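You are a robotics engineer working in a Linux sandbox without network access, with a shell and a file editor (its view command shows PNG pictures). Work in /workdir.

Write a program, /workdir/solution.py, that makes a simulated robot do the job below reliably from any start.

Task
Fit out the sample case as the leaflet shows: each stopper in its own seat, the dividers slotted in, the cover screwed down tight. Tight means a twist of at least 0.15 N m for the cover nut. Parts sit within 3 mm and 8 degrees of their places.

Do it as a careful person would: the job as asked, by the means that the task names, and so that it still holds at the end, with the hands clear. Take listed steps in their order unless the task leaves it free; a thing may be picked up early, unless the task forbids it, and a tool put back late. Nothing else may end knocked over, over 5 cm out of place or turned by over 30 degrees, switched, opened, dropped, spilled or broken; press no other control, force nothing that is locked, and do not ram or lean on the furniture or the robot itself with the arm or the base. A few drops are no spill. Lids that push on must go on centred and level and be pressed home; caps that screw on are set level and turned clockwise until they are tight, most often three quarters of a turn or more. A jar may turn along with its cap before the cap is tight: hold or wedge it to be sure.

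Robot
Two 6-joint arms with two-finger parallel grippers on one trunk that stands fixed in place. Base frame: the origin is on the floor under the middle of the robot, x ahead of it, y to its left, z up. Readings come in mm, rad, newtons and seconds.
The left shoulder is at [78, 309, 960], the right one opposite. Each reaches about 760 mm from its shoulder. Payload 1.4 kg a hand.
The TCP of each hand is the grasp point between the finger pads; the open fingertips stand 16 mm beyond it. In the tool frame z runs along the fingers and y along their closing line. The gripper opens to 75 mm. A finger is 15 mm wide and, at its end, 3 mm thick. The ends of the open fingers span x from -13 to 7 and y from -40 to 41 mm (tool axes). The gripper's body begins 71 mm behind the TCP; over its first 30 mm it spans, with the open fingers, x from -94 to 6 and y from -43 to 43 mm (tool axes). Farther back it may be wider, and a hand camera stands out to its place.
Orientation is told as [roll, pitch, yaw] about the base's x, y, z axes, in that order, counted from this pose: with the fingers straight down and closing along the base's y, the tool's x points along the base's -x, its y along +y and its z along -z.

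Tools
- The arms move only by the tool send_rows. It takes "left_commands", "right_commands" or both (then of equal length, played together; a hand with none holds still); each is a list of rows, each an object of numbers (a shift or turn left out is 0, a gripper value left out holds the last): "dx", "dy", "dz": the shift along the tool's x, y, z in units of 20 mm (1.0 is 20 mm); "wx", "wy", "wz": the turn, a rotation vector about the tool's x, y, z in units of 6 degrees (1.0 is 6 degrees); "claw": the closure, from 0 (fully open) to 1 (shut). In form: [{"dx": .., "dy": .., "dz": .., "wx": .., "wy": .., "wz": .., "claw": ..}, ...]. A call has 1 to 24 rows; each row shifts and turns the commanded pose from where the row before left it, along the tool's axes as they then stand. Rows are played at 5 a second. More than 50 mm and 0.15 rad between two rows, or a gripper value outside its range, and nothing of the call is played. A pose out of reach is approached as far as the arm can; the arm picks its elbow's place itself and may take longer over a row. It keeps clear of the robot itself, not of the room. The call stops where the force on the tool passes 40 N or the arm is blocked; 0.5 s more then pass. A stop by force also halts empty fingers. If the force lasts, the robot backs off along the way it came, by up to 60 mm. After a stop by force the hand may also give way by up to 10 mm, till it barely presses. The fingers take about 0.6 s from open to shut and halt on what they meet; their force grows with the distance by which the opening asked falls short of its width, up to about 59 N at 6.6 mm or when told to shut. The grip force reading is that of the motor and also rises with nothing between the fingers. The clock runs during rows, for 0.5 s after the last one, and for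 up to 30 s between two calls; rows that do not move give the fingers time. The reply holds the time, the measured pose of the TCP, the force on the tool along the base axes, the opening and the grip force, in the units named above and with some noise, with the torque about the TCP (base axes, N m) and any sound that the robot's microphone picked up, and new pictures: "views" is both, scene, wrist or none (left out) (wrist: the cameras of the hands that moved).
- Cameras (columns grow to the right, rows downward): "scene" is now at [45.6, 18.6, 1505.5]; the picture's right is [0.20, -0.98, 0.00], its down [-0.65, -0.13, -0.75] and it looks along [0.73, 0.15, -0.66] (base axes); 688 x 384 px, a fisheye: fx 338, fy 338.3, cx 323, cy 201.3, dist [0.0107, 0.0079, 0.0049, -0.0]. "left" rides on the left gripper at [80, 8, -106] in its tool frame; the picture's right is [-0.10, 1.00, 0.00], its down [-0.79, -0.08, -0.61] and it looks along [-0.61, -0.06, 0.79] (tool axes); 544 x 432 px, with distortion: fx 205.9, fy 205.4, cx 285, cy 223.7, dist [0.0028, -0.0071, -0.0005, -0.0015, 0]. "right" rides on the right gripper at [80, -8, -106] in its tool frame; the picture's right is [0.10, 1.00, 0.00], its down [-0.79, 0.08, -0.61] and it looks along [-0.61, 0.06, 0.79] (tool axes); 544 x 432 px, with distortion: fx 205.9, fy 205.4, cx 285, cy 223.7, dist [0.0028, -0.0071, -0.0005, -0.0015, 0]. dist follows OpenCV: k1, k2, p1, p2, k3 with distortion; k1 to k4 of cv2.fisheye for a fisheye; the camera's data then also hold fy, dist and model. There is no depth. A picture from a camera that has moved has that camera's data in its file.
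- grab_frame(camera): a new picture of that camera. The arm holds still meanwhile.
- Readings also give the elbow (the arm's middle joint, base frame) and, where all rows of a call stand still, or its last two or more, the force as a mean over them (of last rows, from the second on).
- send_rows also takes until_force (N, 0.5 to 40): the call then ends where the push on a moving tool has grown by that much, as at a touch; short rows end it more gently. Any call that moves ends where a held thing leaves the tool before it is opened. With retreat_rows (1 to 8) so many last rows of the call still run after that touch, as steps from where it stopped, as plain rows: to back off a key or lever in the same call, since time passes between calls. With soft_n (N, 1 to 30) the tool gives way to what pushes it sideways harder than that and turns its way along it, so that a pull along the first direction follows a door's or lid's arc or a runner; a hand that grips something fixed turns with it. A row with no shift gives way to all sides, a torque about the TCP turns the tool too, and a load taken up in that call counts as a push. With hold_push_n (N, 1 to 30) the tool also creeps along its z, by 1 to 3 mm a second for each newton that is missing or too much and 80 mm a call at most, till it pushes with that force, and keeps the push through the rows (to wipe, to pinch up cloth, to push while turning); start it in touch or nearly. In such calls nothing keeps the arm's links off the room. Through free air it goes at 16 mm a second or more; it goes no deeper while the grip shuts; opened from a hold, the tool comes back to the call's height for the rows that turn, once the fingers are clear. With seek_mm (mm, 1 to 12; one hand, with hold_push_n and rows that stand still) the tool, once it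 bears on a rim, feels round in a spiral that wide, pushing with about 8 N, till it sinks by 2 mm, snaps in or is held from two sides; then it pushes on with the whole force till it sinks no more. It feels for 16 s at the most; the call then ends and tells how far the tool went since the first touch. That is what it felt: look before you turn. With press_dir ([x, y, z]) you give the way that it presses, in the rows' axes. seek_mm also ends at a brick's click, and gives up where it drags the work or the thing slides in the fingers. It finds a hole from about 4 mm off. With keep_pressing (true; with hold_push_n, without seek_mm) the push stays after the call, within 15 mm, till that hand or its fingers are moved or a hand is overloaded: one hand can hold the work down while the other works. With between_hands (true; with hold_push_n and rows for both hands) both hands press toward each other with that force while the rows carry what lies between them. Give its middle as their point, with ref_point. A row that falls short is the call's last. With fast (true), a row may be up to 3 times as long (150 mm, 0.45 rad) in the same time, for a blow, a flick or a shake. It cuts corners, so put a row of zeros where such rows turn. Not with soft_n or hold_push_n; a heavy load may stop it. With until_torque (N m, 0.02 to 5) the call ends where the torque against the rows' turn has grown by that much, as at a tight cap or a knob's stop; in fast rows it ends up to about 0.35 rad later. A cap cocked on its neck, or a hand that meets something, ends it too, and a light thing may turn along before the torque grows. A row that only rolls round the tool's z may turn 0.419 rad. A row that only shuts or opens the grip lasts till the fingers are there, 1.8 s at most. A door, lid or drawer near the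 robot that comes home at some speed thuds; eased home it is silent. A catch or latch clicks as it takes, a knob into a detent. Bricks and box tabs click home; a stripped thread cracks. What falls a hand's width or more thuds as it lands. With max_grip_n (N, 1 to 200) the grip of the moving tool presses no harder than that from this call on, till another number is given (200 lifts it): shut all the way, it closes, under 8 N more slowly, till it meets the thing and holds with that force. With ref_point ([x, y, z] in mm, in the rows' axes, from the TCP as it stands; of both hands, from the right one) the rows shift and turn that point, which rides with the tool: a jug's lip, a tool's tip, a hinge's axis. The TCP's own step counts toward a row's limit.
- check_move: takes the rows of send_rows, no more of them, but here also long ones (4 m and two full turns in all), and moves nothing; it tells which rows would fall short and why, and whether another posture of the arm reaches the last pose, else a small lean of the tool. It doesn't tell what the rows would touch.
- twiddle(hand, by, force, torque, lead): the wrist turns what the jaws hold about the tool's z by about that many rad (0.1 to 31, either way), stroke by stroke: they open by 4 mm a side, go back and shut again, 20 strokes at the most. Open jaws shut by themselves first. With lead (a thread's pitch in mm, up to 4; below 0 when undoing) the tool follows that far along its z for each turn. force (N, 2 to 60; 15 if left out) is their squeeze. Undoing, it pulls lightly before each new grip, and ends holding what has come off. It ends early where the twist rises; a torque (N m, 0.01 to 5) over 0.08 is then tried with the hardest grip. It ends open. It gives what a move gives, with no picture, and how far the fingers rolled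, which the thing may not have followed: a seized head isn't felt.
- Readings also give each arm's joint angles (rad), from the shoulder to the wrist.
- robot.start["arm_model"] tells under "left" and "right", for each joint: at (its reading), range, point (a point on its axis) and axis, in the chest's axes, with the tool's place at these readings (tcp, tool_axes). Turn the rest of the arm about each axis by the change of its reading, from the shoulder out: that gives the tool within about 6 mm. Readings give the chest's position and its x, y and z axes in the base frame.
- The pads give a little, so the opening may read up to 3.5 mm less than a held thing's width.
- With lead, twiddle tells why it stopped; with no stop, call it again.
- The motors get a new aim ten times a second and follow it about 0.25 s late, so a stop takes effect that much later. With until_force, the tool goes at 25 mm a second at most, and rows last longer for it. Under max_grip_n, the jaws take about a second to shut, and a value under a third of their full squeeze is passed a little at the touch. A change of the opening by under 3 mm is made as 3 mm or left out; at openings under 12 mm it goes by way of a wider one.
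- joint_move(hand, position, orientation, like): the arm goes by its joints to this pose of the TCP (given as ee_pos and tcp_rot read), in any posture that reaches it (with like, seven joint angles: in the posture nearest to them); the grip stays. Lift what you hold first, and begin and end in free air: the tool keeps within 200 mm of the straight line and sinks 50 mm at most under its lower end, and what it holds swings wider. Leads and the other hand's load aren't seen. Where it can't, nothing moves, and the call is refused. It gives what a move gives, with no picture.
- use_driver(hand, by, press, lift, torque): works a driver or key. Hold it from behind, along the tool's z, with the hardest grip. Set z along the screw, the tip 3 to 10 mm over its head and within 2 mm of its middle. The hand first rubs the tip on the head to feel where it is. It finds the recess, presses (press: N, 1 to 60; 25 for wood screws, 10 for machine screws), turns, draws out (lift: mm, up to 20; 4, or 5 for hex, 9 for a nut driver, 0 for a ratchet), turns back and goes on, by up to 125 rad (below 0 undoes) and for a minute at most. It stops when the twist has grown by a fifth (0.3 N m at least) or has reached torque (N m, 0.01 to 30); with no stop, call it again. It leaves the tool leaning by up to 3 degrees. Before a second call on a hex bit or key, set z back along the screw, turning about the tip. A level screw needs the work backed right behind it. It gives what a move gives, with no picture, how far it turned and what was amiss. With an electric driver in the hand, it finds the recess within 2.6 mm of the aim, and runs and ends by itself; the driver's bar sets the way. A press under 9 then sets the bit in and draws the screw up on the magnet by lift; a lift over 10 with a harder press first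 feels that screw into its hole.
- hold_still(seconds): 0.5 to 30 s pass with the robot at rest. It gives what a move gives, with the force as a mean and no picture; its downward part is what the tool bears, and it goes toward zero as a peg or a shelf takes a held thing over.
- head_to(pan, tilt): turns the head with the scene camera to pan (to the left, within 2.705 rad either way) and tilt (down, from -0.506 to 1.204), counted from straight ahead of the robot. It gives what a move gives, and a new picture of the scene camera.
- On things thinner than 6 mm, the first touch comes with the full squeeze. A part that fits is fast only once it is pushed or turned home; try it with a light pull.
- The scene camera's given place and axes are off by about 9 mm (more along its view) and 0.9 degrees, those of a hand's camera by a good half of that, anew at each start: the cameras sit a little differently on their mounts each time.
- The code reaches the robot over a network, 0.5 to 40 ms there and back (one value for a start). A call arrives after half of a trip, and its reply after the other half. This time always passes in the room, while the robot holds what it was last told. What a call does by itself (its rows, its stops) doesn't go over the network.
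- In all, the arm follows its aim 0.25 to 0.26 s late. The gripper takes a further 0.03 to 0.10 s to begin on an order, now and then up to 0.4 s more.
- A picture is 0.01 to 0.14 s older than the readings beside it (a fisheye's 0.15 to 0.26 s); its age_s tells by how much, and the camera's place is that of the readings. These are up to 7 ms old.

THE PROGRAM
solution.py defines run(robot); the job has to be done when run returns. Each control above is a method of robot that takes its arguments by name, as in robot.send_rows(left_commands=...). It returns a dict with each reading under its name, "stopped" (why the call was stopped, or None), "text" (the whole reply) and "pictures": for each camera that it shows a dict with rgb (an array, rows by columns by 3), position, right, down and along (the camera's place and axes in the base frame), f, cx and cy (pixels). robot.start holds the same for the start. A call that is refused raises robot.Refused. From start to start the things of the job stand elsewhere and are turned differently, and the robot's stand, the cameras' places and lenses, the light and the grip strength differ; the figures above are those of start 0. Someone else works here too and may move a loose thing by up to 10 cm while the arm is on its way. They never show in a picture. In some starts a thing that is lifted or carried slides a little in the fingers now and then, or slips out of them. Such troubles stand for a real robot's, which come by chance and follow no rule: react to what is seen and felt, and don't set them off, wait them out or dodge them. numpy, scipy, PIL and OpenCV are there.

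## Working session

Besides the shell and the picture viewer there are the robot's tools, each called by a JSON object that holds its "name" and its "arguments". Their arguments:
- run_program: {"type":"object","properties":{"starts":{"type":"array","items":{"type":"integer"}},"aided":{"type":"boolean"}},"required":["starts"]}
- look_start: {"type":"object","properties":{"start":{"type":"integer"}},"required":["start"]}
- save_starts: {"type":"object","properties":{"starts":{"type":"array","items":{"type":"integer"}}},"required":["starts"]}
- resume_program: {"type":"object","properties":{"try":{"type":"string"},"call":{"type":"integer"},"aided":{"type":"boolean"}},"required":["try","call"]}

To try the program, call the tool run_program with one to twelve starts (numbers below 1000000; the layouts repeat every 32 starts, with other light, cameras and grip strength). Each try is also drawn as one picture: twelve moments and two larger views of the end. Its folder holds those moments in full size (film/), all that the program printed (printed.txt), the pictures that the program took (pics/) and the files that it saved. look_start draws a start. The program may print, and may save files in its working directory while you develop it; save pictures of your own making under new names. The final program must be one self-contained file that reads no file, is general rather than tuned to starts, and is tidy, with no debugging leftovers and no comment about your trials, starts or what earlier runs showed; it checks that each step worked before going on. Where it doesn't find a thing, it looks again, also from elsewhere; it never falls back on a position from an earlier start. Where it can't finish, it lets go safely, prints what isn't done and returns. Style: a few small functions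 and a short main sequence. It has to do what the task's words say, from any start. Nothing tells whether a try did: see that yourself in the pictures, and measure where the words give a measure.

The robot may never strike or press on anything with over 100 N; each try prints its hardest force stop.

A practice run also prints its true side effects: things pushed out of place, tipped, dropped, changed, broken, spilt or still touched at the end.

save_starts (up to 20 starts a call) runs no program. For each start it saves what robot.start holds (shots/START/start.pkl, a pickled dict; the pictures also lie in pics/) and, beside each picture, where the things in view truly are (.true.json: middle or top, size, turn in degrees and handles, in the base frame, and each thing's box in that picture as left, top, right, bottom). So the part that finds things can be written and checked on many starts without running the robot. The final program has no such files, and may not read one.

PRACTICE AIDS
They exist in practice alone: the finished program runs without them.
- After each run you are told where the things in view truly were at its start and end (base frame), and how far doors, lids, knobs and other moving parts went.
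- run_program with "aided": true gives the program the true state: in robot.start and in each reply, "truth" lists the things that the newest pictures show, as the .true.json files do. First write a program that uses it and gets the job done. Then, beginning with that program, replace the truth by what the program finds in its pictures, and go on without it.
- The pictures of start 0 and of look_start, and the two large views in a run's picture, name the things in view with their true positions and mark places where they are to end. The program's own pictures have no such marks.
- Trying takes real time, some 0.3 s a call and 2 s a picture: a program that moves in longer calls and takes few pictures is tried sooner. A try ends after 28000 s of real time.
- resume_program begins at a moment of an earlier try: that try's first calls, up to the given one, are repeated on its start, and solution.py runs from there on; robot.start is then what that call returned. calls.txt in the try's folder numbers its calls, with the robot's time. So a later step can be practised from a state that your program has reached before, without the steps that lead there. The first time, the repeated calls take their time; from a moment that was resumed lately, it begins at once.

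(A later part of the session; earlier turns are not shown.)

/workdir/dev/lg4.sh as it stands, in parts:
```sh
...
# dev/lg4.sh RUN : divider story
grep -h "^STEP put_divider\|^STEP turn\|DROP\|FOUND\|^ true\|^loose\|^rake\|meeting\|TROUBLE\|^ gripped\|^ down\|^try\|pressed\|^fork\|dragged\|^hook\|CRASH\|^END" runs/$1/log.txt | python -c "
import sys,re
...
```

View /workdir/tmp/a.png

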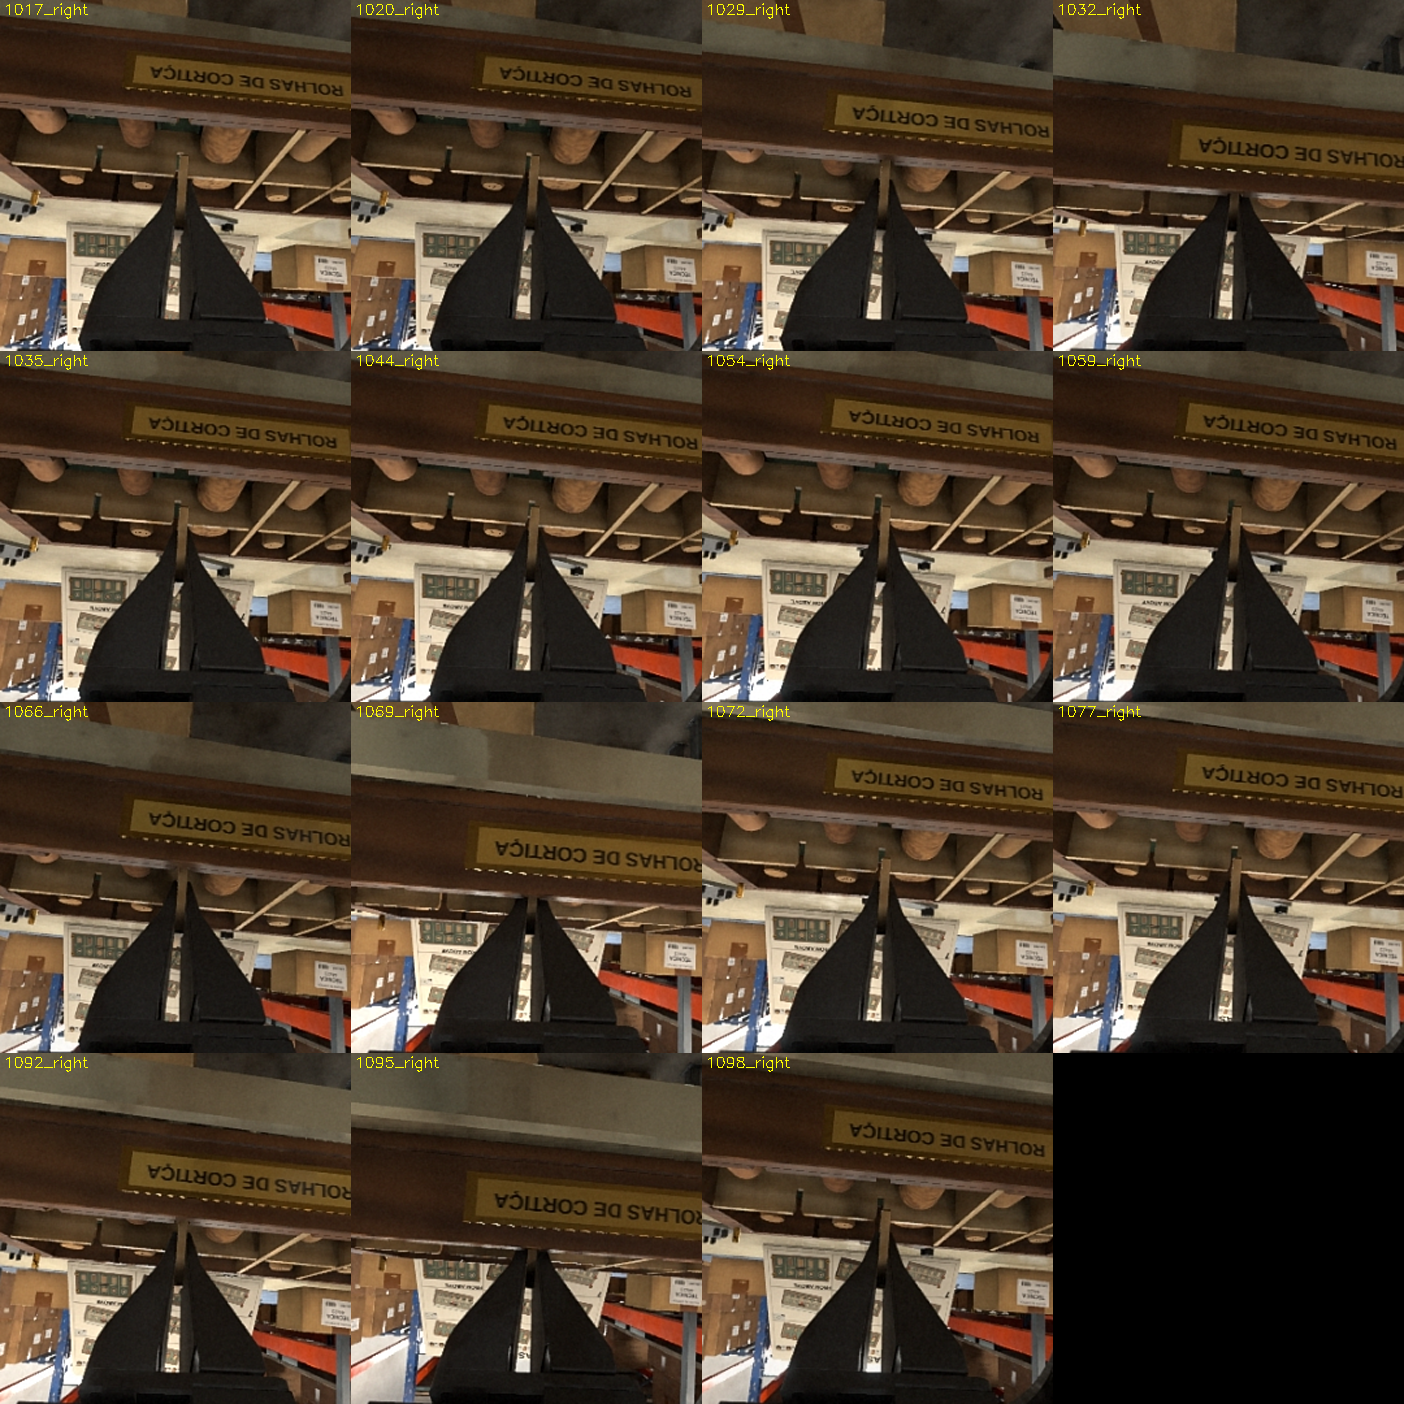

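```bash
cd /workdir && python dev/p.py 064_start168 3 3.2 215,170,365,300 974 977 1007 1030 1033 1036 1067 1070 1073 1093 1096 1099
```

```text
12
```

View /workdir/tmp/a.png

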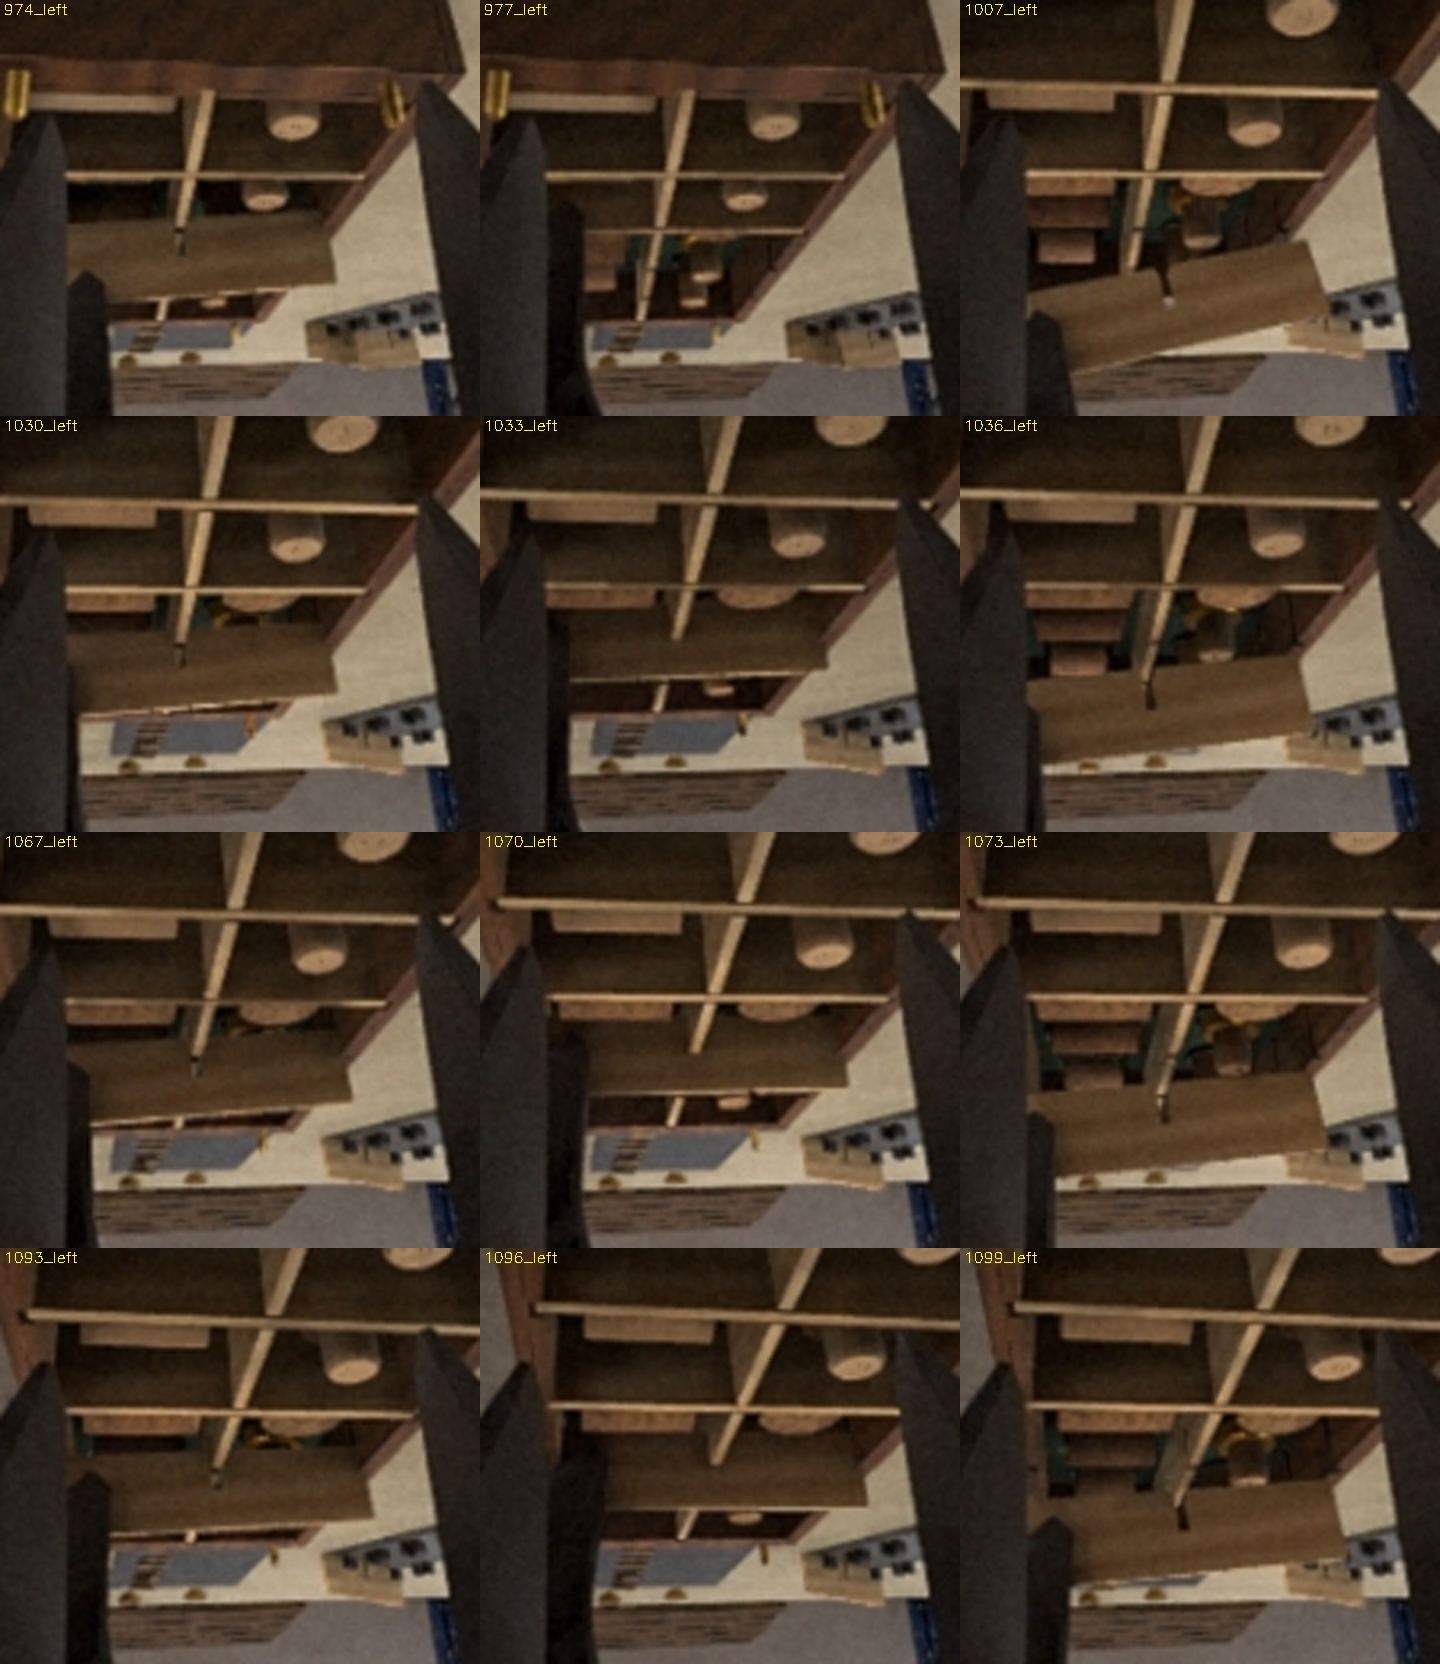

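```bash
cd /workdir && cat src/30_models.py | sed -n 1,153p; cat dev/hooks.py; cat dev/full.py; cat dev/build.sh; ls dev | tr '\n' ' '
```

```text
# ---------------------------------------------------------------- what the things are like (mm)
# A thing's origin is the middle of its foot. The case's x is its short axis; a divider's x is its normal.
# A stopper or a nut is round about its axis, and its last body is the one to be gripped.

FLOOR, WALL, STUD_TOP, BOARD, SHEET = 8.4, 46.4, 60.3, 8.0, 3.0
RING, BOX = 4.0, 10.0       # the heights of the seats' rims
THREAD, PITCH = 9.4, 0.8    # how far above the rim a stud's thread takes a nut, and its pitch
TIGHT = 0.15                # the twist that a nut must have (N m)
STUDS = [(x, y) for y in (158, -158) for x in (55, -55)]
SLOTS = (90, 30, -30, -90)
RACK_PLACES = (-54, -18, 18, 54)
TILTS = (np.pi / 2, 0, -0.7, 0.7)       # a loose divider lies, stands or leans


def block(xs, ys, zs, colour, bevel=0.2, trust=1.0):
    corners = np.array([(x, y, z) for x in xs for y in ys for z in zs], float)
    inward = -np.sign(corners - corners.mean(0)) * bevel
    return Body(np.vstack([corners + inward * keep for keep in 1 - np.eye(3)]), colour, trust)


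def drum(foot, top, zs, colour, pose=np.eye(4), trust=1.0, bevel=0.9, sides=24):
    """A cylinder or cone about z, from its diameters."""
    profile = [(foot / 2 - bevel, zs[0]), (foot / 2, zs[0] + bevel), (top / 2, zs[1] - bevel), (top / 2 - bevel, zs[1])]
    around = np.arange(sides) * 2 * np.pi / sides
    return Body(put(pose, [(r * np.cos(a), r * np.sin(a), z) for r, z in profile for a in around]), colour, trust)


def make_table():
    return Thing("table", [block((340, 1000), (-600, 600), (TABLE - 30, TABLE), "table", trust=0)])


def make_tray():
    return Thing("tray", [block((-69.5, 69.5), (-124.3, 124.3), (0, BOARD), "board", 0.7)])


def make_case(stoppers):
    bodies = [block((-78, 78), (-166, 166), (0, FLOOR - 0.1), "wood", 1.1),
              block((-68, 68), (-148, 148), (2, FLOOR), "felt", 0.01, 0)]
    for s in (-1, 1):
        bodies += [block((s * 72, s * 78), (-166, 166), (FLOOR - 2, WALL), "wood", 0.6),
                   block((-78, 78), (s * 152, s * 166), (FLOOR - 2, WALL), "wood", 0.6),
                   block((s * 68, s * 73), (-152, 152), (FLOOR - 0.3, WALL), "wood"),
                   block((-72, 72), (s * 148, s * 153), (FLOOR - 0.3, WALL), "wood"),
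                   block((-2.4, 2.4), (s * 147.9, s * 149), (FLOOR, WALL - 3), "slot", 0.01, 0.5)]
        bodies += [block((s * 67.9, s * 69), (y - 2.4, y + 2.4), (FLOOR, WALL - 3), "slot", 0.01, 0.5) for y in SLOTS]
    for stopper in stoppers:
        (x, y, _), rim = stopper.corners.max(0) + 3.5, (FLOOR - 1, FLOOR + (RING if stopper.round else BOX))
        body = drum(2 * x, 2 * x, rim, "felt", bevel=0.1) if stopper.round else block((-x, x), (-y, y), rim, "felt")
        bodies.append(Body(body.corners + stopper.seat[:3, 3] - FLOOR * UP, "felt", 0))
    return Thing("case", bodies)


def make_stud():
    return Thing("stud", [drum(4.8, 4.8, (-1, STUD_TOP - WALL), "brass", sides=12)], round=True)


def lying_cork(name, length, width, colour, home, seat):
    body = drum(width, width, (-length / 2, length / 2), colour, frame((0, 0, width / 2), turn((0, np.pi / 2, 0))))
    return Thing(name, [body], width=width, hold=width / 2 - 4, axis=np.eye(3)[0],
                 home=flat(-36, home, BOARD), seat=flat(-35, seat, FLOOR))


def upright_stopper(name, foot, top, height, home, seat, head=0, colour="cork"):
    bodies = [drum(foot, foot, (0, head), colour), drum(top, top, (head - 1, height), "pale")] if head else \
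        [drum(foot, top, (0, height), colour)]
    return Thing(name, bodies, width=top if head else (foot + top) / 2, hold=max(head + 3.5, height - 18), round=True,
                 home=flat(36, home, BOARD), seat=flat(35, seat, FLOOR))


def make_stoppers():
    """In the leaflet's order: the lying corks, then the upright stoppers."""
    return [lying_cork("long wine cork", 53.8, 25, "pale", -51, 120),
            lying_cork("natural wine cork", 44.8, 24, "cork", 102, 60),
            lying_cork("fat sparkling cork", 47.8, 30, "cork", -102, 0),
            lying_cork("dark granule cork", 43.6, 23, "brown", 51, -60),
            lying_cork("short wine cork", 32.8, 22, "cork", 0, -120),
            upright_stopper("plastic-top stopper", 28.5, 19.5, 31.5, 0, 120, 12.2, "black"),
            upright_stopper("wood-top stopper", 33.6, 19.5, 33.7, -102, 60, 14.4, "wood"),
            upright_stopper("jar bung", 40, 35.7, 25.4, 102, 0),
            upright_stopper("metal-top stopper", 30.5, 19.5, 32.6, 51, -60, 13.4, "brass"),
            upright_stopper("tapered flask cork", 22, 18.3, 33.1, -51, -120)]


def make_rack(name, half, clip, places):
    clips = [block((x + s * 2.5, x + s * 8.3), (y - 8, y + 8), (BOARD - 1, 19.7), "black", 0.7)
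             for x in places for s in (-1, 1) for y in (-clip, clip)]
    return Thing(name, [block((-half[0], half[0]), (-half[1], half[1]), (0, BOARD), "steel", 0.7)] + clips,
                 clips=np.array(list(product(places, (-clip, clip), [0]))))


def make_long_divider():
    ends = [-151.5] + [y + s * 2.4 for y in SLOTS[::-1] for s in (-1, 1)] + [151.5]
    bodies = [block((-2, 2), ys, (0, 37), "ply") for ys in zip(ends[::2], ends[1::2])]
    return Thing("long divider", bodies + [block((-2, 2), (-151.5, 151.5), (0, 18.5), "ply")],
                 width=4, half=151.5, hold=112, tilts=TILTS, notches=np.array(list(product([0], SLOTS, (23, 28, 33)))))


def make_short_divider():
    bodies = [block((-2, 2), (s * 2.4, s * 71.5), (0, 37), "ply") for s in (-1, 1)]
    return Thing("short divider", bodies + [block((-2, 2), (-71.5, 71.5), (18.5, 37), "ply")],
                 width=4, half=71.5, hold=40, tilts=TILTS, notches=np.array(list(product([0], [0], (4, 9, 14)))))


def make_cover(colour="glass"):
    return Thing("cover", [block((-8, 8), (-30, 30), (SHEET, 25.1), "wood", 3),
                           block((-78, 78), (-166.2, 166.2), (0, SHEET), colour, trust=0.5)],
                 width=16, half=166.2, tilts=(0, -0.3, 0.3), seat=flat(0, 0, WALL, 180))


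def make_nut():
    hole = drum(6.6, 6.6, (-0.02, 11.02), "slot", trust=0.5, bevel=0.01, sides=12)
    return Thing("cover nut", [hole, drum(14, 14, (0, 4), "brass", trust=0), drum(25.3, 25.3, (2.8, 11), "brass", bevel=0.7)],
                 width=25.3, round=True)


def stances(thing):
    """The ways in which a part can come to lie. A divider may lean, and it or the cover may be propped up."""
    side, over = turn((0, np.pi / 2, 0)), turn((0, np.pi, 0))
    around = lambda R, yaws: [T[:3, :3] @ R for T in turns(yaws)]
    if thing.round:
        ways = [np.eye(3), over] + around(side, range(0, 360, 30))
    elif thing.spin.any():
        ways = [side] + around(np.eye(3), range(-90, 90, 18))
    else:
        tilts = [turn((0, tilt, 0)) for tilt in thing.tilts]
        tilts += [turn((s * 27 / thing.half, 0, 0)) @ tilts[0] for s in (-1, 1)]
        ways = [R for tilt in tilts for R in around(tilt, range(-90, 90, 10))]
    return [thing.resting(R) for R in ways]


FINGER = [(16, -5.2, 0, 2.8), (2.5, -18.9, 0.3, 5.2), (-10.2, -28, 0.6, 7.5), (-45, -65, 4, 21.8), (-62, -80, 3, 27)]


@cache
def hand_bodies(opening):
    """FINGER gives sections along the tool's z: the far edge's x, and the y of the inner and the outer face."""
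    bodies = [Body([(x, s * (y + opening / 2), z) for z, far, *ys in FINGER[a:b] for x in (5.5, far) for y in ys], "hand", trust)
              for s in (-1, 1) for a, b, trust in ((0, 3, 1), (2, 4, 1), (3, 5, 0))]
    return bodies + [block((-94, 9), (-62, 62), (-120, -57), "hand", trust=0)]


@cache
def hand_points(opening):
    """Points all over the fingers, the palm and the camera's housing."""
    zs = np.r_[16:-20:-3, -20:-63:-7]
    far, inner, outer = (np.interp(-zs, [-row[0] for row in FINGER], [row[k] for row in FINGER]) for k in (1, 2, 3))
    points = [np.c_[5.5 + (far - 5.5) * share, s * (y + opening / 2), zs]
              for share in (0, 0.33, 0.67, 1) for y in (inner, outer) for s in (-1, 1)]
    palm = [(x, y, z) for x in (-94, -40, 9) for y in (-55, 0, 55) for z in (-62, -100)]
    housing = list(product((68, 85, 102), range(-27, 28, 9), (-130, -118, -107, -96)))
    return np.vstack(points + [palm, housing])


# ---- dev only
import pickle, time, os, re
_T0 = time.time()
np.set_printoptions(suppress=True, precision=2, linewidth=200)
_LOG = open("log.txt", "w"); _N = [0]; SAVE = [True]
def log(*a):
    print(*[("%.2f" % x if isinstance(x, (float, np.floating)) else x) for x in a], file=_LOG, flush=True)
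def show(view, things, wanted, match):
    _N[0] += 1
    log("  [%03d] fit" % _N[0], ",".join(t.name[:10] for t in wanted[:1]), "%.2f" % match, "n=%d" % sum(t.seen for t in wanted))
    if SAVE[0]:
        k = 2
        im = cv2.resize((255 * (view.rgb[:, :, ::-1] / 255) ** 0.8).astype(np.uint8), None, fx=k, fy=k, interpolation=cv2.INTER_CUBIC)
        try:
            for u in view.pixels(view.outlines(things, wanted, 4.0)[0]):
                cv2.circle(im, tuple(np.int32((u + .5) * k * 16 - 8)), 14, (255, 255, 0), -1, cv2.LINE_AA, 4)
        except Exception as e: pass
        cv2.imwrite("f%03d.jpg" % _N[0], im if view.parts[0].data["model"] == "fisheye" else im[::-1, ::-1], [1, 88])
def snap(b, arm, wanted): show(arm.view(), b.things + [arm.hand], wanted, 0)
def truth(robot, name, camera="scene"):
    t = robot.grab_frame(camera=camera).get("truth") or []
    return [(np.round(x["centre"], 1), x["yaw"]) for x in t if name in x["name"]]
def extra(r): return [l for l in r['text'].split('\n') if not l.startswith(('left_', 'right_', 'chest', 'head', 't:'))]
TRUTH = {}; CAP = [7200]
class Counted:
    def __init__(self, robot, n=0): self.r, self.n, self.start, self.Refused, self.t = robot, n, robot.start, robot.Refused, 0
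    def __getattr__(self, k):
        def f(**a):
            self.n += 1
            if time.time() - _T0 > CAP[0]: raise RuntimeError('time cap')
            r = getattr(self.r, k)(**a)
            self.t = r.get("t", self.t)
            if r.get("truth"): TRUTH["last"] = r["truth"]
            for l in r["text"].split("\n"):
                if re.search("sound|thud|click|crack|left the|leaves", l, re.I): log("  HEARD", self.t, l[:150])
            return r
        return f
def trouble(b):
    r = b.robot.grab_frame(camera="scene")
    _N[0] += 1; cv2.imwrite("f%03d.jpg" % _N[0], r["pictures"]["scene"]["rgb"][:, :, ::-1]); log("  [%03d] trouble scene" % _N[0])
    for a in b.arms:
        r = b.robot.grab_frame(camera=a.side)
        _N[0] += 1; cv2.imwrite("f%03d.jpg" % _N[0], r["pictures"][a.side]["rgb"][::-1, ::-1, ::-1]); log("  [%03d] trouble" % _N[0], a.side, a.opening)
    try: save(b, "tr%03d" % _N[0])
    except Exception as e: log("no save", e)
_run, _insist = run, insist
def insist(b, step, *things):
    log("STEP", step.__name__, *[t.name for t in things], b.robot.t, "call", b.robot.n, "real", int(time.time() - _T0))
    ok = _insist(b, step, *things)
    T = TRUTH.get("last", []); c = [x for x in T if x["name"] == "sample case"]
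    for t in things:
        if c and t.rides(b.case) and t in b.stoppers + b.short_dividers + [b.long_divider]:
            C = flat(*c[0]["centre"][:2], TABLE, c[0]["yaw"] + 90)
            for x in T:
                p = put(inv(C), x["centre"])
                if x["name"] == t.name and norm(p[:2] - t.local[:2, 3]) < 20: log(" TRUE", p.round(1), "tilt", x["tilt"])
    return ok
def save(b, name):
    for a in b.arms: a.reply = {k: v for k, v in a.reply.items() if k != 'pictures'}
    class P(pickle.Pickler):
        def persistent_id(s, o):
            if o is b.robot: return 'robot'
            if isinstance(o, type) and globals().get(o.__name__) is o and o.__name__ in ('Body', 'Thing', 'Arm', 'Bench', 'View'): return o.__name__
    b.calls = b.robot.n
    with open(name + '.ck', 'wb') as f: P(f).dump(b)
    log('SAVED', name, 'call', b.calls, 't', max(a.reply['t'] for a in b.arms))
def load(robot, path):
    robot = Counted(robot)
    class U(pickle.Unpickler):
        def persistent_load(s, k): return robot if k == 'robot' else globals()[k]
    b = U(open('/workdir/runs/' + path + '.ck', 'rb')).load(); robot.n = b.calls
    return b
def run(robot):
    import traceback
    try: main(robot)
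    except Exception: log('CRASH', traceback.format_exc()[-900:]); print('CRASH')
def renew(b):
    """new models into an old checkpoint"""
    b.case.bodies = make_case(make_stoppers()).bodies
    if not hasattr(b, 'studs'):
        b.studs = [make_stud().on(b.case, flat(x, y, WALL)) for x, y in STUDS]; b.things += b.studs
    for t, n in zip([b.table, b.tray] + b.stoppers + b.nuts + b.short_dividers + [b.long_divider], [make_table(), make_tray()] + make_stoppers() + [make_nut()] * 4 + [make_short_divider()] * 4 + [make_long_divider()]):
        t.bodies = n.bodies
        t.__dict__.update({k: v for k, v in n.__dict__.items() if k not in ("base", "local")})
    for t in b.things + [a.hand for a in b.arms]: t.play = IN_CLIPS if t.base in (b.long_rack, b.short_rack) else None
    b.long_rack.clips = make_rack("", (18, 70), 60, (0,)).clips; b.short_rack.clips = make_rack("", (72, 55), 45, RACK_PLACES).clips
    b.cover.bodies = make_cover('haze' if b.cover.base is b.case else 'glass').bodies
    return b
DUMP = [40]
def dump(b, view, arm, loose, wanted, sway):
    if not SAVE[0] or DUMP[0] <= 0: return
    DUMP[0] -= 1
    T = b.in_view(arm); ix = lambda t: -1 if t is None else T.index(t) if t in T else -2
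    pickle.dump(dict(pic=[v.data for v in view.parts], cam=[v.pose for v in view.parts], things=[(t.name, ix(t.base), t.local, t.pose) for t in T], w=arm and arm.opening,
                     loose={ix(t): s for t, s in loose.items()}, wanted=[ix(t) for t in wanted], sway=sway), open('d%03d.pkl' % _N[0], 'wb'))
def spy(b, thing):
    t = b.robot.grab_frame(camera="scene").get("truth") or []
    t = [x for x in t if x["name"] == thing.name]
    if t:
        x = min(t, key=lambda x: norm(np.array(x["centre"]) - thing.place)); log(" true", np.array(x["centre"]), x["yaw"])

def tt(b, arm, t, tag):
    if not TRUTH: return
    x = [x for x in b.robot.grab_frame(camera=arm.side).get("truth") or [] if x["name"] == t.name]
    log(" " + tag, x[0]["tilt"] if x else -1)
def main(robot):
    robot = Counted(robot)
    _run(robot)
    log("END", robot.t, "real", int(time.time() - _T0))
#!/bin/bash
# usage: dev/build.sh [dev files appended after the source]
cd /workdir; cat src/*.py "$@" > solution.py; python -c "import ast;ast.parse(open('solution.py').read())" && wc -l solution.py
b1.py b2.py b3.py b4.py ba.py base.py build.sh cal.py chk.py ck.py crop.py dv.py e1.py e2.py e3.py e4.py e5.py e6.py e7.py e8.py ed.py fake.py final.sh full.py fuzz.py hooks.py k1.py k2.py kin.py lay.py lg.sh lg2.sh lg3.sh lg4.sh lg5.sh lg6.sh m.py mont.py nutstat.py odd.py oddp.py old_arm.py p.py r1.py r2.py r3.py s1.py s2.py tilt.py unused.py vis.py x1.py x10.py x2.py x3.py x4.py x5.py x6.py x7.py x8.py x9.py x_cdrop.py x_cock.py x_cover.py x_drop.py x_level.py x_mix.py x_pdrop.py x_ring.py x_start.py zoom.py 
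```

```bash
cd /workdir && for d in runs/0[3-6]*; do f=$(ls $d/log.txt $d/printed.txt 2>/dev/null | head -1); n=$(grep -c "SEEN" $f 2>/dev/null); [ "$n" != "0" ] && echo -n "$f:$n "; done; echo
```

```text
runs/036_start0/log.txt:18 runs/040_start1/log.txt:10 runs/040_start6/log.txt:10 runs/040_start7/log.txt:10 runs/043_start39/log.txt:3 runs/043_start51/log.txt:10 runs/043_start58/log.txt:10 runs/043_start59/log.txt:10 runs/044_start13/log.txt:12 runs/044_start39/log.txt:4 runs/044_start59/log.txt:15 runs/049_start27/log.txt:11 runs/049_start28/log.txt:10 runs/049_start29/log.txt:10 runs/049_start57/log.txt:10 runs/053_start30/log.txt:10 runs/053_start31/log.txt:10 runs/053_start32/log.txt:10 runs/053_start33/log.txt:10 runs/053_start34/log.txt:14 runs/053_start35/log.txt:10 runs/053_start36/log.txt:10 runs/053_start37/log.txt:10 
```

```bash
cd /workdir && for r in 036_start0 044_start13 044_start59 049_start27 053_start34 053_start30; do echo == $r; grep -E "SEEN|^try|STEP put_div" runs/$r/log.txt | cut -c1-70 | sed 's/STEP put_divider//; s/call.*//; s/  */ /g' | tr '\n' '|'; echo; done; cat dev/x_pdrop.py | head -40; cat dev/x_start.py
```

```text
== 036_start0
try 302.20| SEEN [ -0.7 0.9 -15.8] [ 1.1 1. -6.1]| SEEN [ 1.1 0.4 -37.2] [ -0. 0.5 -36. ]|try 320.50| SEEN [-0.2 1.3 -2.9] [-0.1 1.4 -5.3]| SEEN [-0.6 1.7 -2. ] [ 0.5 3.8 -37.2]|try 334.40| SEEN [ -0.9 0.1 -15.1] [ 0.9 0.2 -7.9]| SEEN [ 0.1 1.2 -37.3] [ 0.1 1.2 -37.3]|try 427.80|try 454.10| SEEN [ -0.3 -0.8 -14.6] [ 0.1 -0.5 -5.4]| SEEN [ -1.1 0. -37.3] [ -0.6 0. -36.9]|try 477.10| SEEN [ -2.5 -0.9 -13.1] [ 0.4 -0.7 -6.2]| SEEN [ -1.7 -0. -37.1] [ -0.3 -0. -36.3]|try 522.40| SEEN [ -1.1 -0.4 -13.9] [ 0.7 -0.3 -7.5]| SEEN [ -0.7 0.3 -36.6] [ -0.4 0.3 -36.1]|try 544.00| SEEN [ 0.7 -0.2 -12.8] [-0.4 -0. -5.6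]| SEEN [ -0.2 0.8 -36.5] [ -0.9 0.8 -37.1]|try 585.60| SEEN [ 0.6 0.2 -10.8] [-0.4 0.4 -3.8]| SEEN [ 0. 0.6 -37.2] [ -0.6 0.6 -36.6]|try 608.50| SEEN [ 0.1 -0.3 -14.3] [ 0.5 -0.1 -7.3]| SEEN [ -0.2 0.4 -37.2] [ 0. 0.4 -37.1]|
== 044_start13
 long divider 660.50 |try 809.90| SEEN [ -1.4 -0.8 -16.3] [ 0.3 -0.5 -3.8]| SEEN [ 1.1 -0. -37.7] [ 0. 0. -37.4]| short divider 856.40 |try 1127.70| SEEN [ 0.2 -1.3 -14.8] [-0.1 -1. -5.8]| SEEN [ 0.5 0. -36.1] [ 0.8 0. -37.2]| short divider 1162.30 |try 1264.10|try 1292.90| SEEN [ -0.5 -0.9 -12.6] [ 1.4 -0.6 -4.3]| SEEN [ 0.6 0.3 -17.6] [ 0.5 0.3 -17.1]|try 1311.80| SEEN [ 1.1 -0.3 -8.5] [ 0.4 -0.3 -8.1]| SEEN [ 0.8 -0.2 -27.5] [ 0.5 -0.1 -22.6]|try 1337.70| SEEN [-0. 0.8 -8.3] [ 1.2 0.8 -7.5]| SEEN [ 0. 0.4 -23.7] [ 0.4 0.4 -23.5]|try 1373.10|try 1399.60|try 1429.40|try 1458.90|try 1487.80|try 1514.30|try 1551.70|try 1572.00|try 1597.00|try 1642.90|try 1681.90|try 1707.20|try 1741.30|try 1769.00|try 1792.50|try 1813.60|try 1844.80|try 1898.10|try 1928.50|try 1950.90|try 1978.30| SEEN [ 3.1 -1.1 -8.3] [ 0.3 -1. -8.6]| SEEN [ 2.1 -0.7 -26.5] [ 0.9 -0.7 -26.7]|
== 044_start59
 long divider 675.90 |try 793.40|try 822.20| SEEN [ 3.3 4.9 -1.5] [ 5.2 4.9 -5.8]|try 835.20| SEEN [ -0.5 0.4 -10.8] [ 0.5 0.5 -4.5]| SEEN [ -1.5 0.6 -38.5] [ 0.4 0.6 -37. ]| short divider 867.10 |try 1009.60| SEEN [ -0.6 -0.9 -13.7] [ 1.8 -0.4 -2.1]|try 1033.40| SEEN [ 1.4 -0.9 -13.7] [ 0. -0.7 -6.7]| SEEN [ 0.6 0.2 -19.8] [ 0.5 0.2 -19.3]|try 1053.40| SEEN [ 0.7 -1.7 -13.9] [ 0.3 -1.5 -6.8]| SEEN [ 0.7 0.1 -19.3] [ 0.7 0.1 -18.9]|try 1089.80| SEEN [ 1.6 -0.5 -7.2] [ 0. -0.4 -7.6]| SEEN [ 0.9 0.3 -21.7] [ 0.6 0.3 -21.4]|try 1123.20|try 1158.80|try 1187.40|try 1227.30|try 1275.80| SEEN [ 2.2 3.6 -1.5] [-1.5 3.7 -4.8]|try 1299.00| SEEN [ 1. -0.6 -11.4] [-0.1 -0.6 -7.5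]| SEEN [ 0.2 -0.1 -28.2] [ 0.4 -0. -26.6]| short divider 1350.30 | short divider 2275.20 |try 2832.90| SEEN [ -0.3 -0.1 -13.4] [ 0.1 0.1 -5.9]| SEEN [ -0.5 0.2 -41.7] [ -0.6 0.2 -39.8]|
== 049_start27
 long divider 715.00 |try 764.70| SEEN [ 0.3 -0.9 -10.1] [ 0. -0.8 -5.2]| SEEN [ -0.1 0.3 -38. ] [ 0.4 0.3 -37.5]| short divider 807.50 |try 866.10|try 912.70| SEEN [ -0.6 -0.5 -11.7] [ 3.7 -0. -1.1]|try 930.00|try 971.00| SEEN [-1.2 -1.2 -9.2] [ 0.5 -1.2 -7. ]| SEEN [ -0.2 0.7 -29.7] [ 0.2 0.7 -30.1]| short divider 1026.00 |try 1057.10| SEEN [ 0.9 -0.5 -14.7] [-0.5 -0.2 -6. ]| SEEN [ 0.2 0.2 -37.6] [ -0.4 0.2 -37.7]| short divider 1088.80 |try 1117.00| SEEN [ 1.3 -0.8 -12.5] [-0.4 -0.6 -5.4]| SEEN [ 0.1 -0. -37.5] [ -0.6 -0. -37.3]| short divider 1150.90 |try 1187.00| SEEN [ -0.5 -0.4 -11.1] [ 0.7 -0.3 -6.2]| SEEN [ 0.6 0.2 -37. ] [ -0.5 0.2 -37. ]|
== 053_start34
 long divider 941.60 |try 996.30| SEEN [-1.3 1.4 -3.4] [ 0.7 1.4 -6.3]| SEEN [-1.1 2. -3.3] [ 0.2 3.8 -36.1]|try 1019.80| SEEN [-1.4 1.3 -3. ] [ 0.6 1.4 -6.5]| SEEN [-1.2 1.9 -3.5] [ 0.4 3.7 -36.1]|try 1041.70|try 1074.20| SEEN [ 1.9 -0.4 -17.6] [ 0.1 -0.2 -5.9]| SEEN [ 0.8 0.9 -37.3] [ -0.2 1. -36.7]| short divider 1101.70 |try 1192.70| SEEN [ -0.7 -0.8 -17.8] [ 0.7 -0.4 -6.4]| SEEN [ -0. -0.2 -37.8] [ 0.7 -0.1 -33.9]| short divider 1246.50 |try 1268.30| SEEN [ 1.9 -0.3 -14.1] [-0.5 0.1 -4.1]| SEEN [ 0.9 0.1 -38.7] [ -0.1 0.1 -37.7]| short divider 1297.70 |try 1327.00| SEEN [ 0.8 -0.9 -13.9] [ 0.5 -0.8 -6.8]| SEEN [ 0.4 0. -40.7] [ 0.1 0.1 -39.2]| short divider 1349.00 |try 1385.60| SEEN [ 1. -0.4 -11.6] [ 0.7 -0.3 -4.4]| SEEN [ 0.5 -0.2 -37.7] [ 0. -0.2 -37.6]|
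== 053_start30
 long divider 1018.40 |try 1073.70| SEEN [ -1.3 -0.4 -17.1] [ 0.7 -0.1 -4.3]| SEEN [ -0.6 1.1 -38. ] [ 0.3 1.2 -37.2]| short divider 1128.00 |try 1176.70| SEEN [ 1.3 -0.7 -13.9] [-0.5 -0.4 -3.7]| SEEN [ 2.3 -3.3 -38.3] [ 3.2 -3.3 -37.8]| short divider 1212.00 |try 1239.70| SEEN [ 1.9 0.2 -12.2] [-0.7 0.5 -3.4]| SEEN [ 0.6 0.8 -38. ] [ -0.6 0.8 -37.1]| short divider 1268.20 |try 1293.40|try 1321.70| SEEN [ -0.2 -0.4 -11.9] [ 1.1 -0.3 -6.6]| SEEN [ 1.1 -0. -37.8] [ 0.4 -0. -37.6]| short divider 1340.00 |try 1372.90| SEEN [ -0.7 -0.4 -11.4] [ 0.8 -0.3 -4.8]| SEEN [ -0.1 -0.1 -36.9] [ -0.1 -0.1 -36.9]|

RNG = [None]; DROPPED = set(); BENCH = [None]
_travel = Arm.travel
def travel(self, goal, clear=CLEAR, step=35.0):
    b = BENCH[0]; t = b.held(self)
    if t is not None and id(t) not in DROPPED and t in b.dividers:
        DROPPED.add(id(t)); rng = RNG[0]
        self.drift = np.eye(4); self.sync()
        path = self.line([self.raised(self.pose, clear), self.raised(goal, clear), goal], step)
        u = rng.random()
        if u < 0.25: self.glide(self.lifted(PICK[0], rng.uniform(25, 70)))
        else: self.follow(path[:rng.integers(1, len(path) + 1)])
        log("DROP", t.name, t.place, "rack" if u < 0.25 else "")
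        self.jaws(self.opening + 10); self.jaws(0, 10)
        b.robot.hold_still(seconds=2)
        raise Trouble("dropped on purpose")
    return _travel(self, goal, clear, step)
Arm.travel = travel
_lifted, PICK = Arm.lifted, [None]
def lifted(self, T, mm):
    if mm == 22: PICK[0] = T
    return _lifted(self, T, mm)
Arm.lifted = lifted
def spy(b, thing):
    t = [x for x in TRUTH.get("last") or [] if x["name"] == thing.name]
    if t:
        x = min(t, key=lambda x: norm(np.array(x["centre"]) - thing.centre)); log(" true", np.array(x["centre"]), "tilt", x["tilt"], "yaw", x["yaw"])
_fs = Bench.find_part
def fs(self, thing, scene):
    v = _fs(self, thing, scene); log(" FOUND", thing.centre.round(), askew(thing, thing.pose), heading(thing.pose[:3, 1])); spy(self, thing); show(v, self.things, [thing], 9); return v
Bench.find_part = fs
_po = Bench.pick_out
def po(self, view, thing, place):
    _N[0] += 1; self.pk = ([v.data for v in view.parts], [v.pose for v in view.parts], thing, place, TRUTH.get("last")); save(self, "pk%03d" % _N[0]); del self.pk
    SAVE[0] = False
    try: return _po(self, view, thing, place)
    finally: SAVE[0] = True
Bench.pick_out = po
def main(robot):
    robot = Counted(robot); b = BENCH[0] = Bench(robot); RNG[0] = np.random.default_rng(int(time.time() * 1000) % 100000); DUMP[0] = 0

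def trouble(b): pass
GRIP = [None]; ARGS = [None]
_enter = enter
def enter(bench, arm, thing, *a, **k):
    _enter(bench, arm, thing, *a, **k); GRIP[0] = thing.local.copy(); ARGS[0] = a
def start_nut(bench, nut):
    arm, stud = nut_arm(bench, nut), bench.studs[bench.nuts.index(nut)]
    bench.other(arm).rest()
    if nut.base is not stud:
        set_nut_on(bench, arm, nut, stud)
        twist_nut(arm, nut, azimuth(arm, nut) + 102, 7.9, 0.06)
        log(" W t", put(inv(stud.pose), (arm.pose @ GRIP[0])[:3, 3])[:2].round(1))
    grip_nut(bench, arm, nut, 102, 15)
    let_go(arm, nut, stud, 22)
    arm.glide(arm.above(arm.pose, 30))
def main(robot):
    robot = Counted(robot); b = Bench(robot); CAP[0] = 1500; DUMP[0] = 0
    for name, step, *things in plan(b)[:6]: insist(b, step, *things)
    if insist(b, put_cover, b.cover):
        for k in (3, 2, 1, 0): insist(b, start_nut, b.nuts[k])
    log("END", robot.t, "real", int(time.time() - _T0))
```

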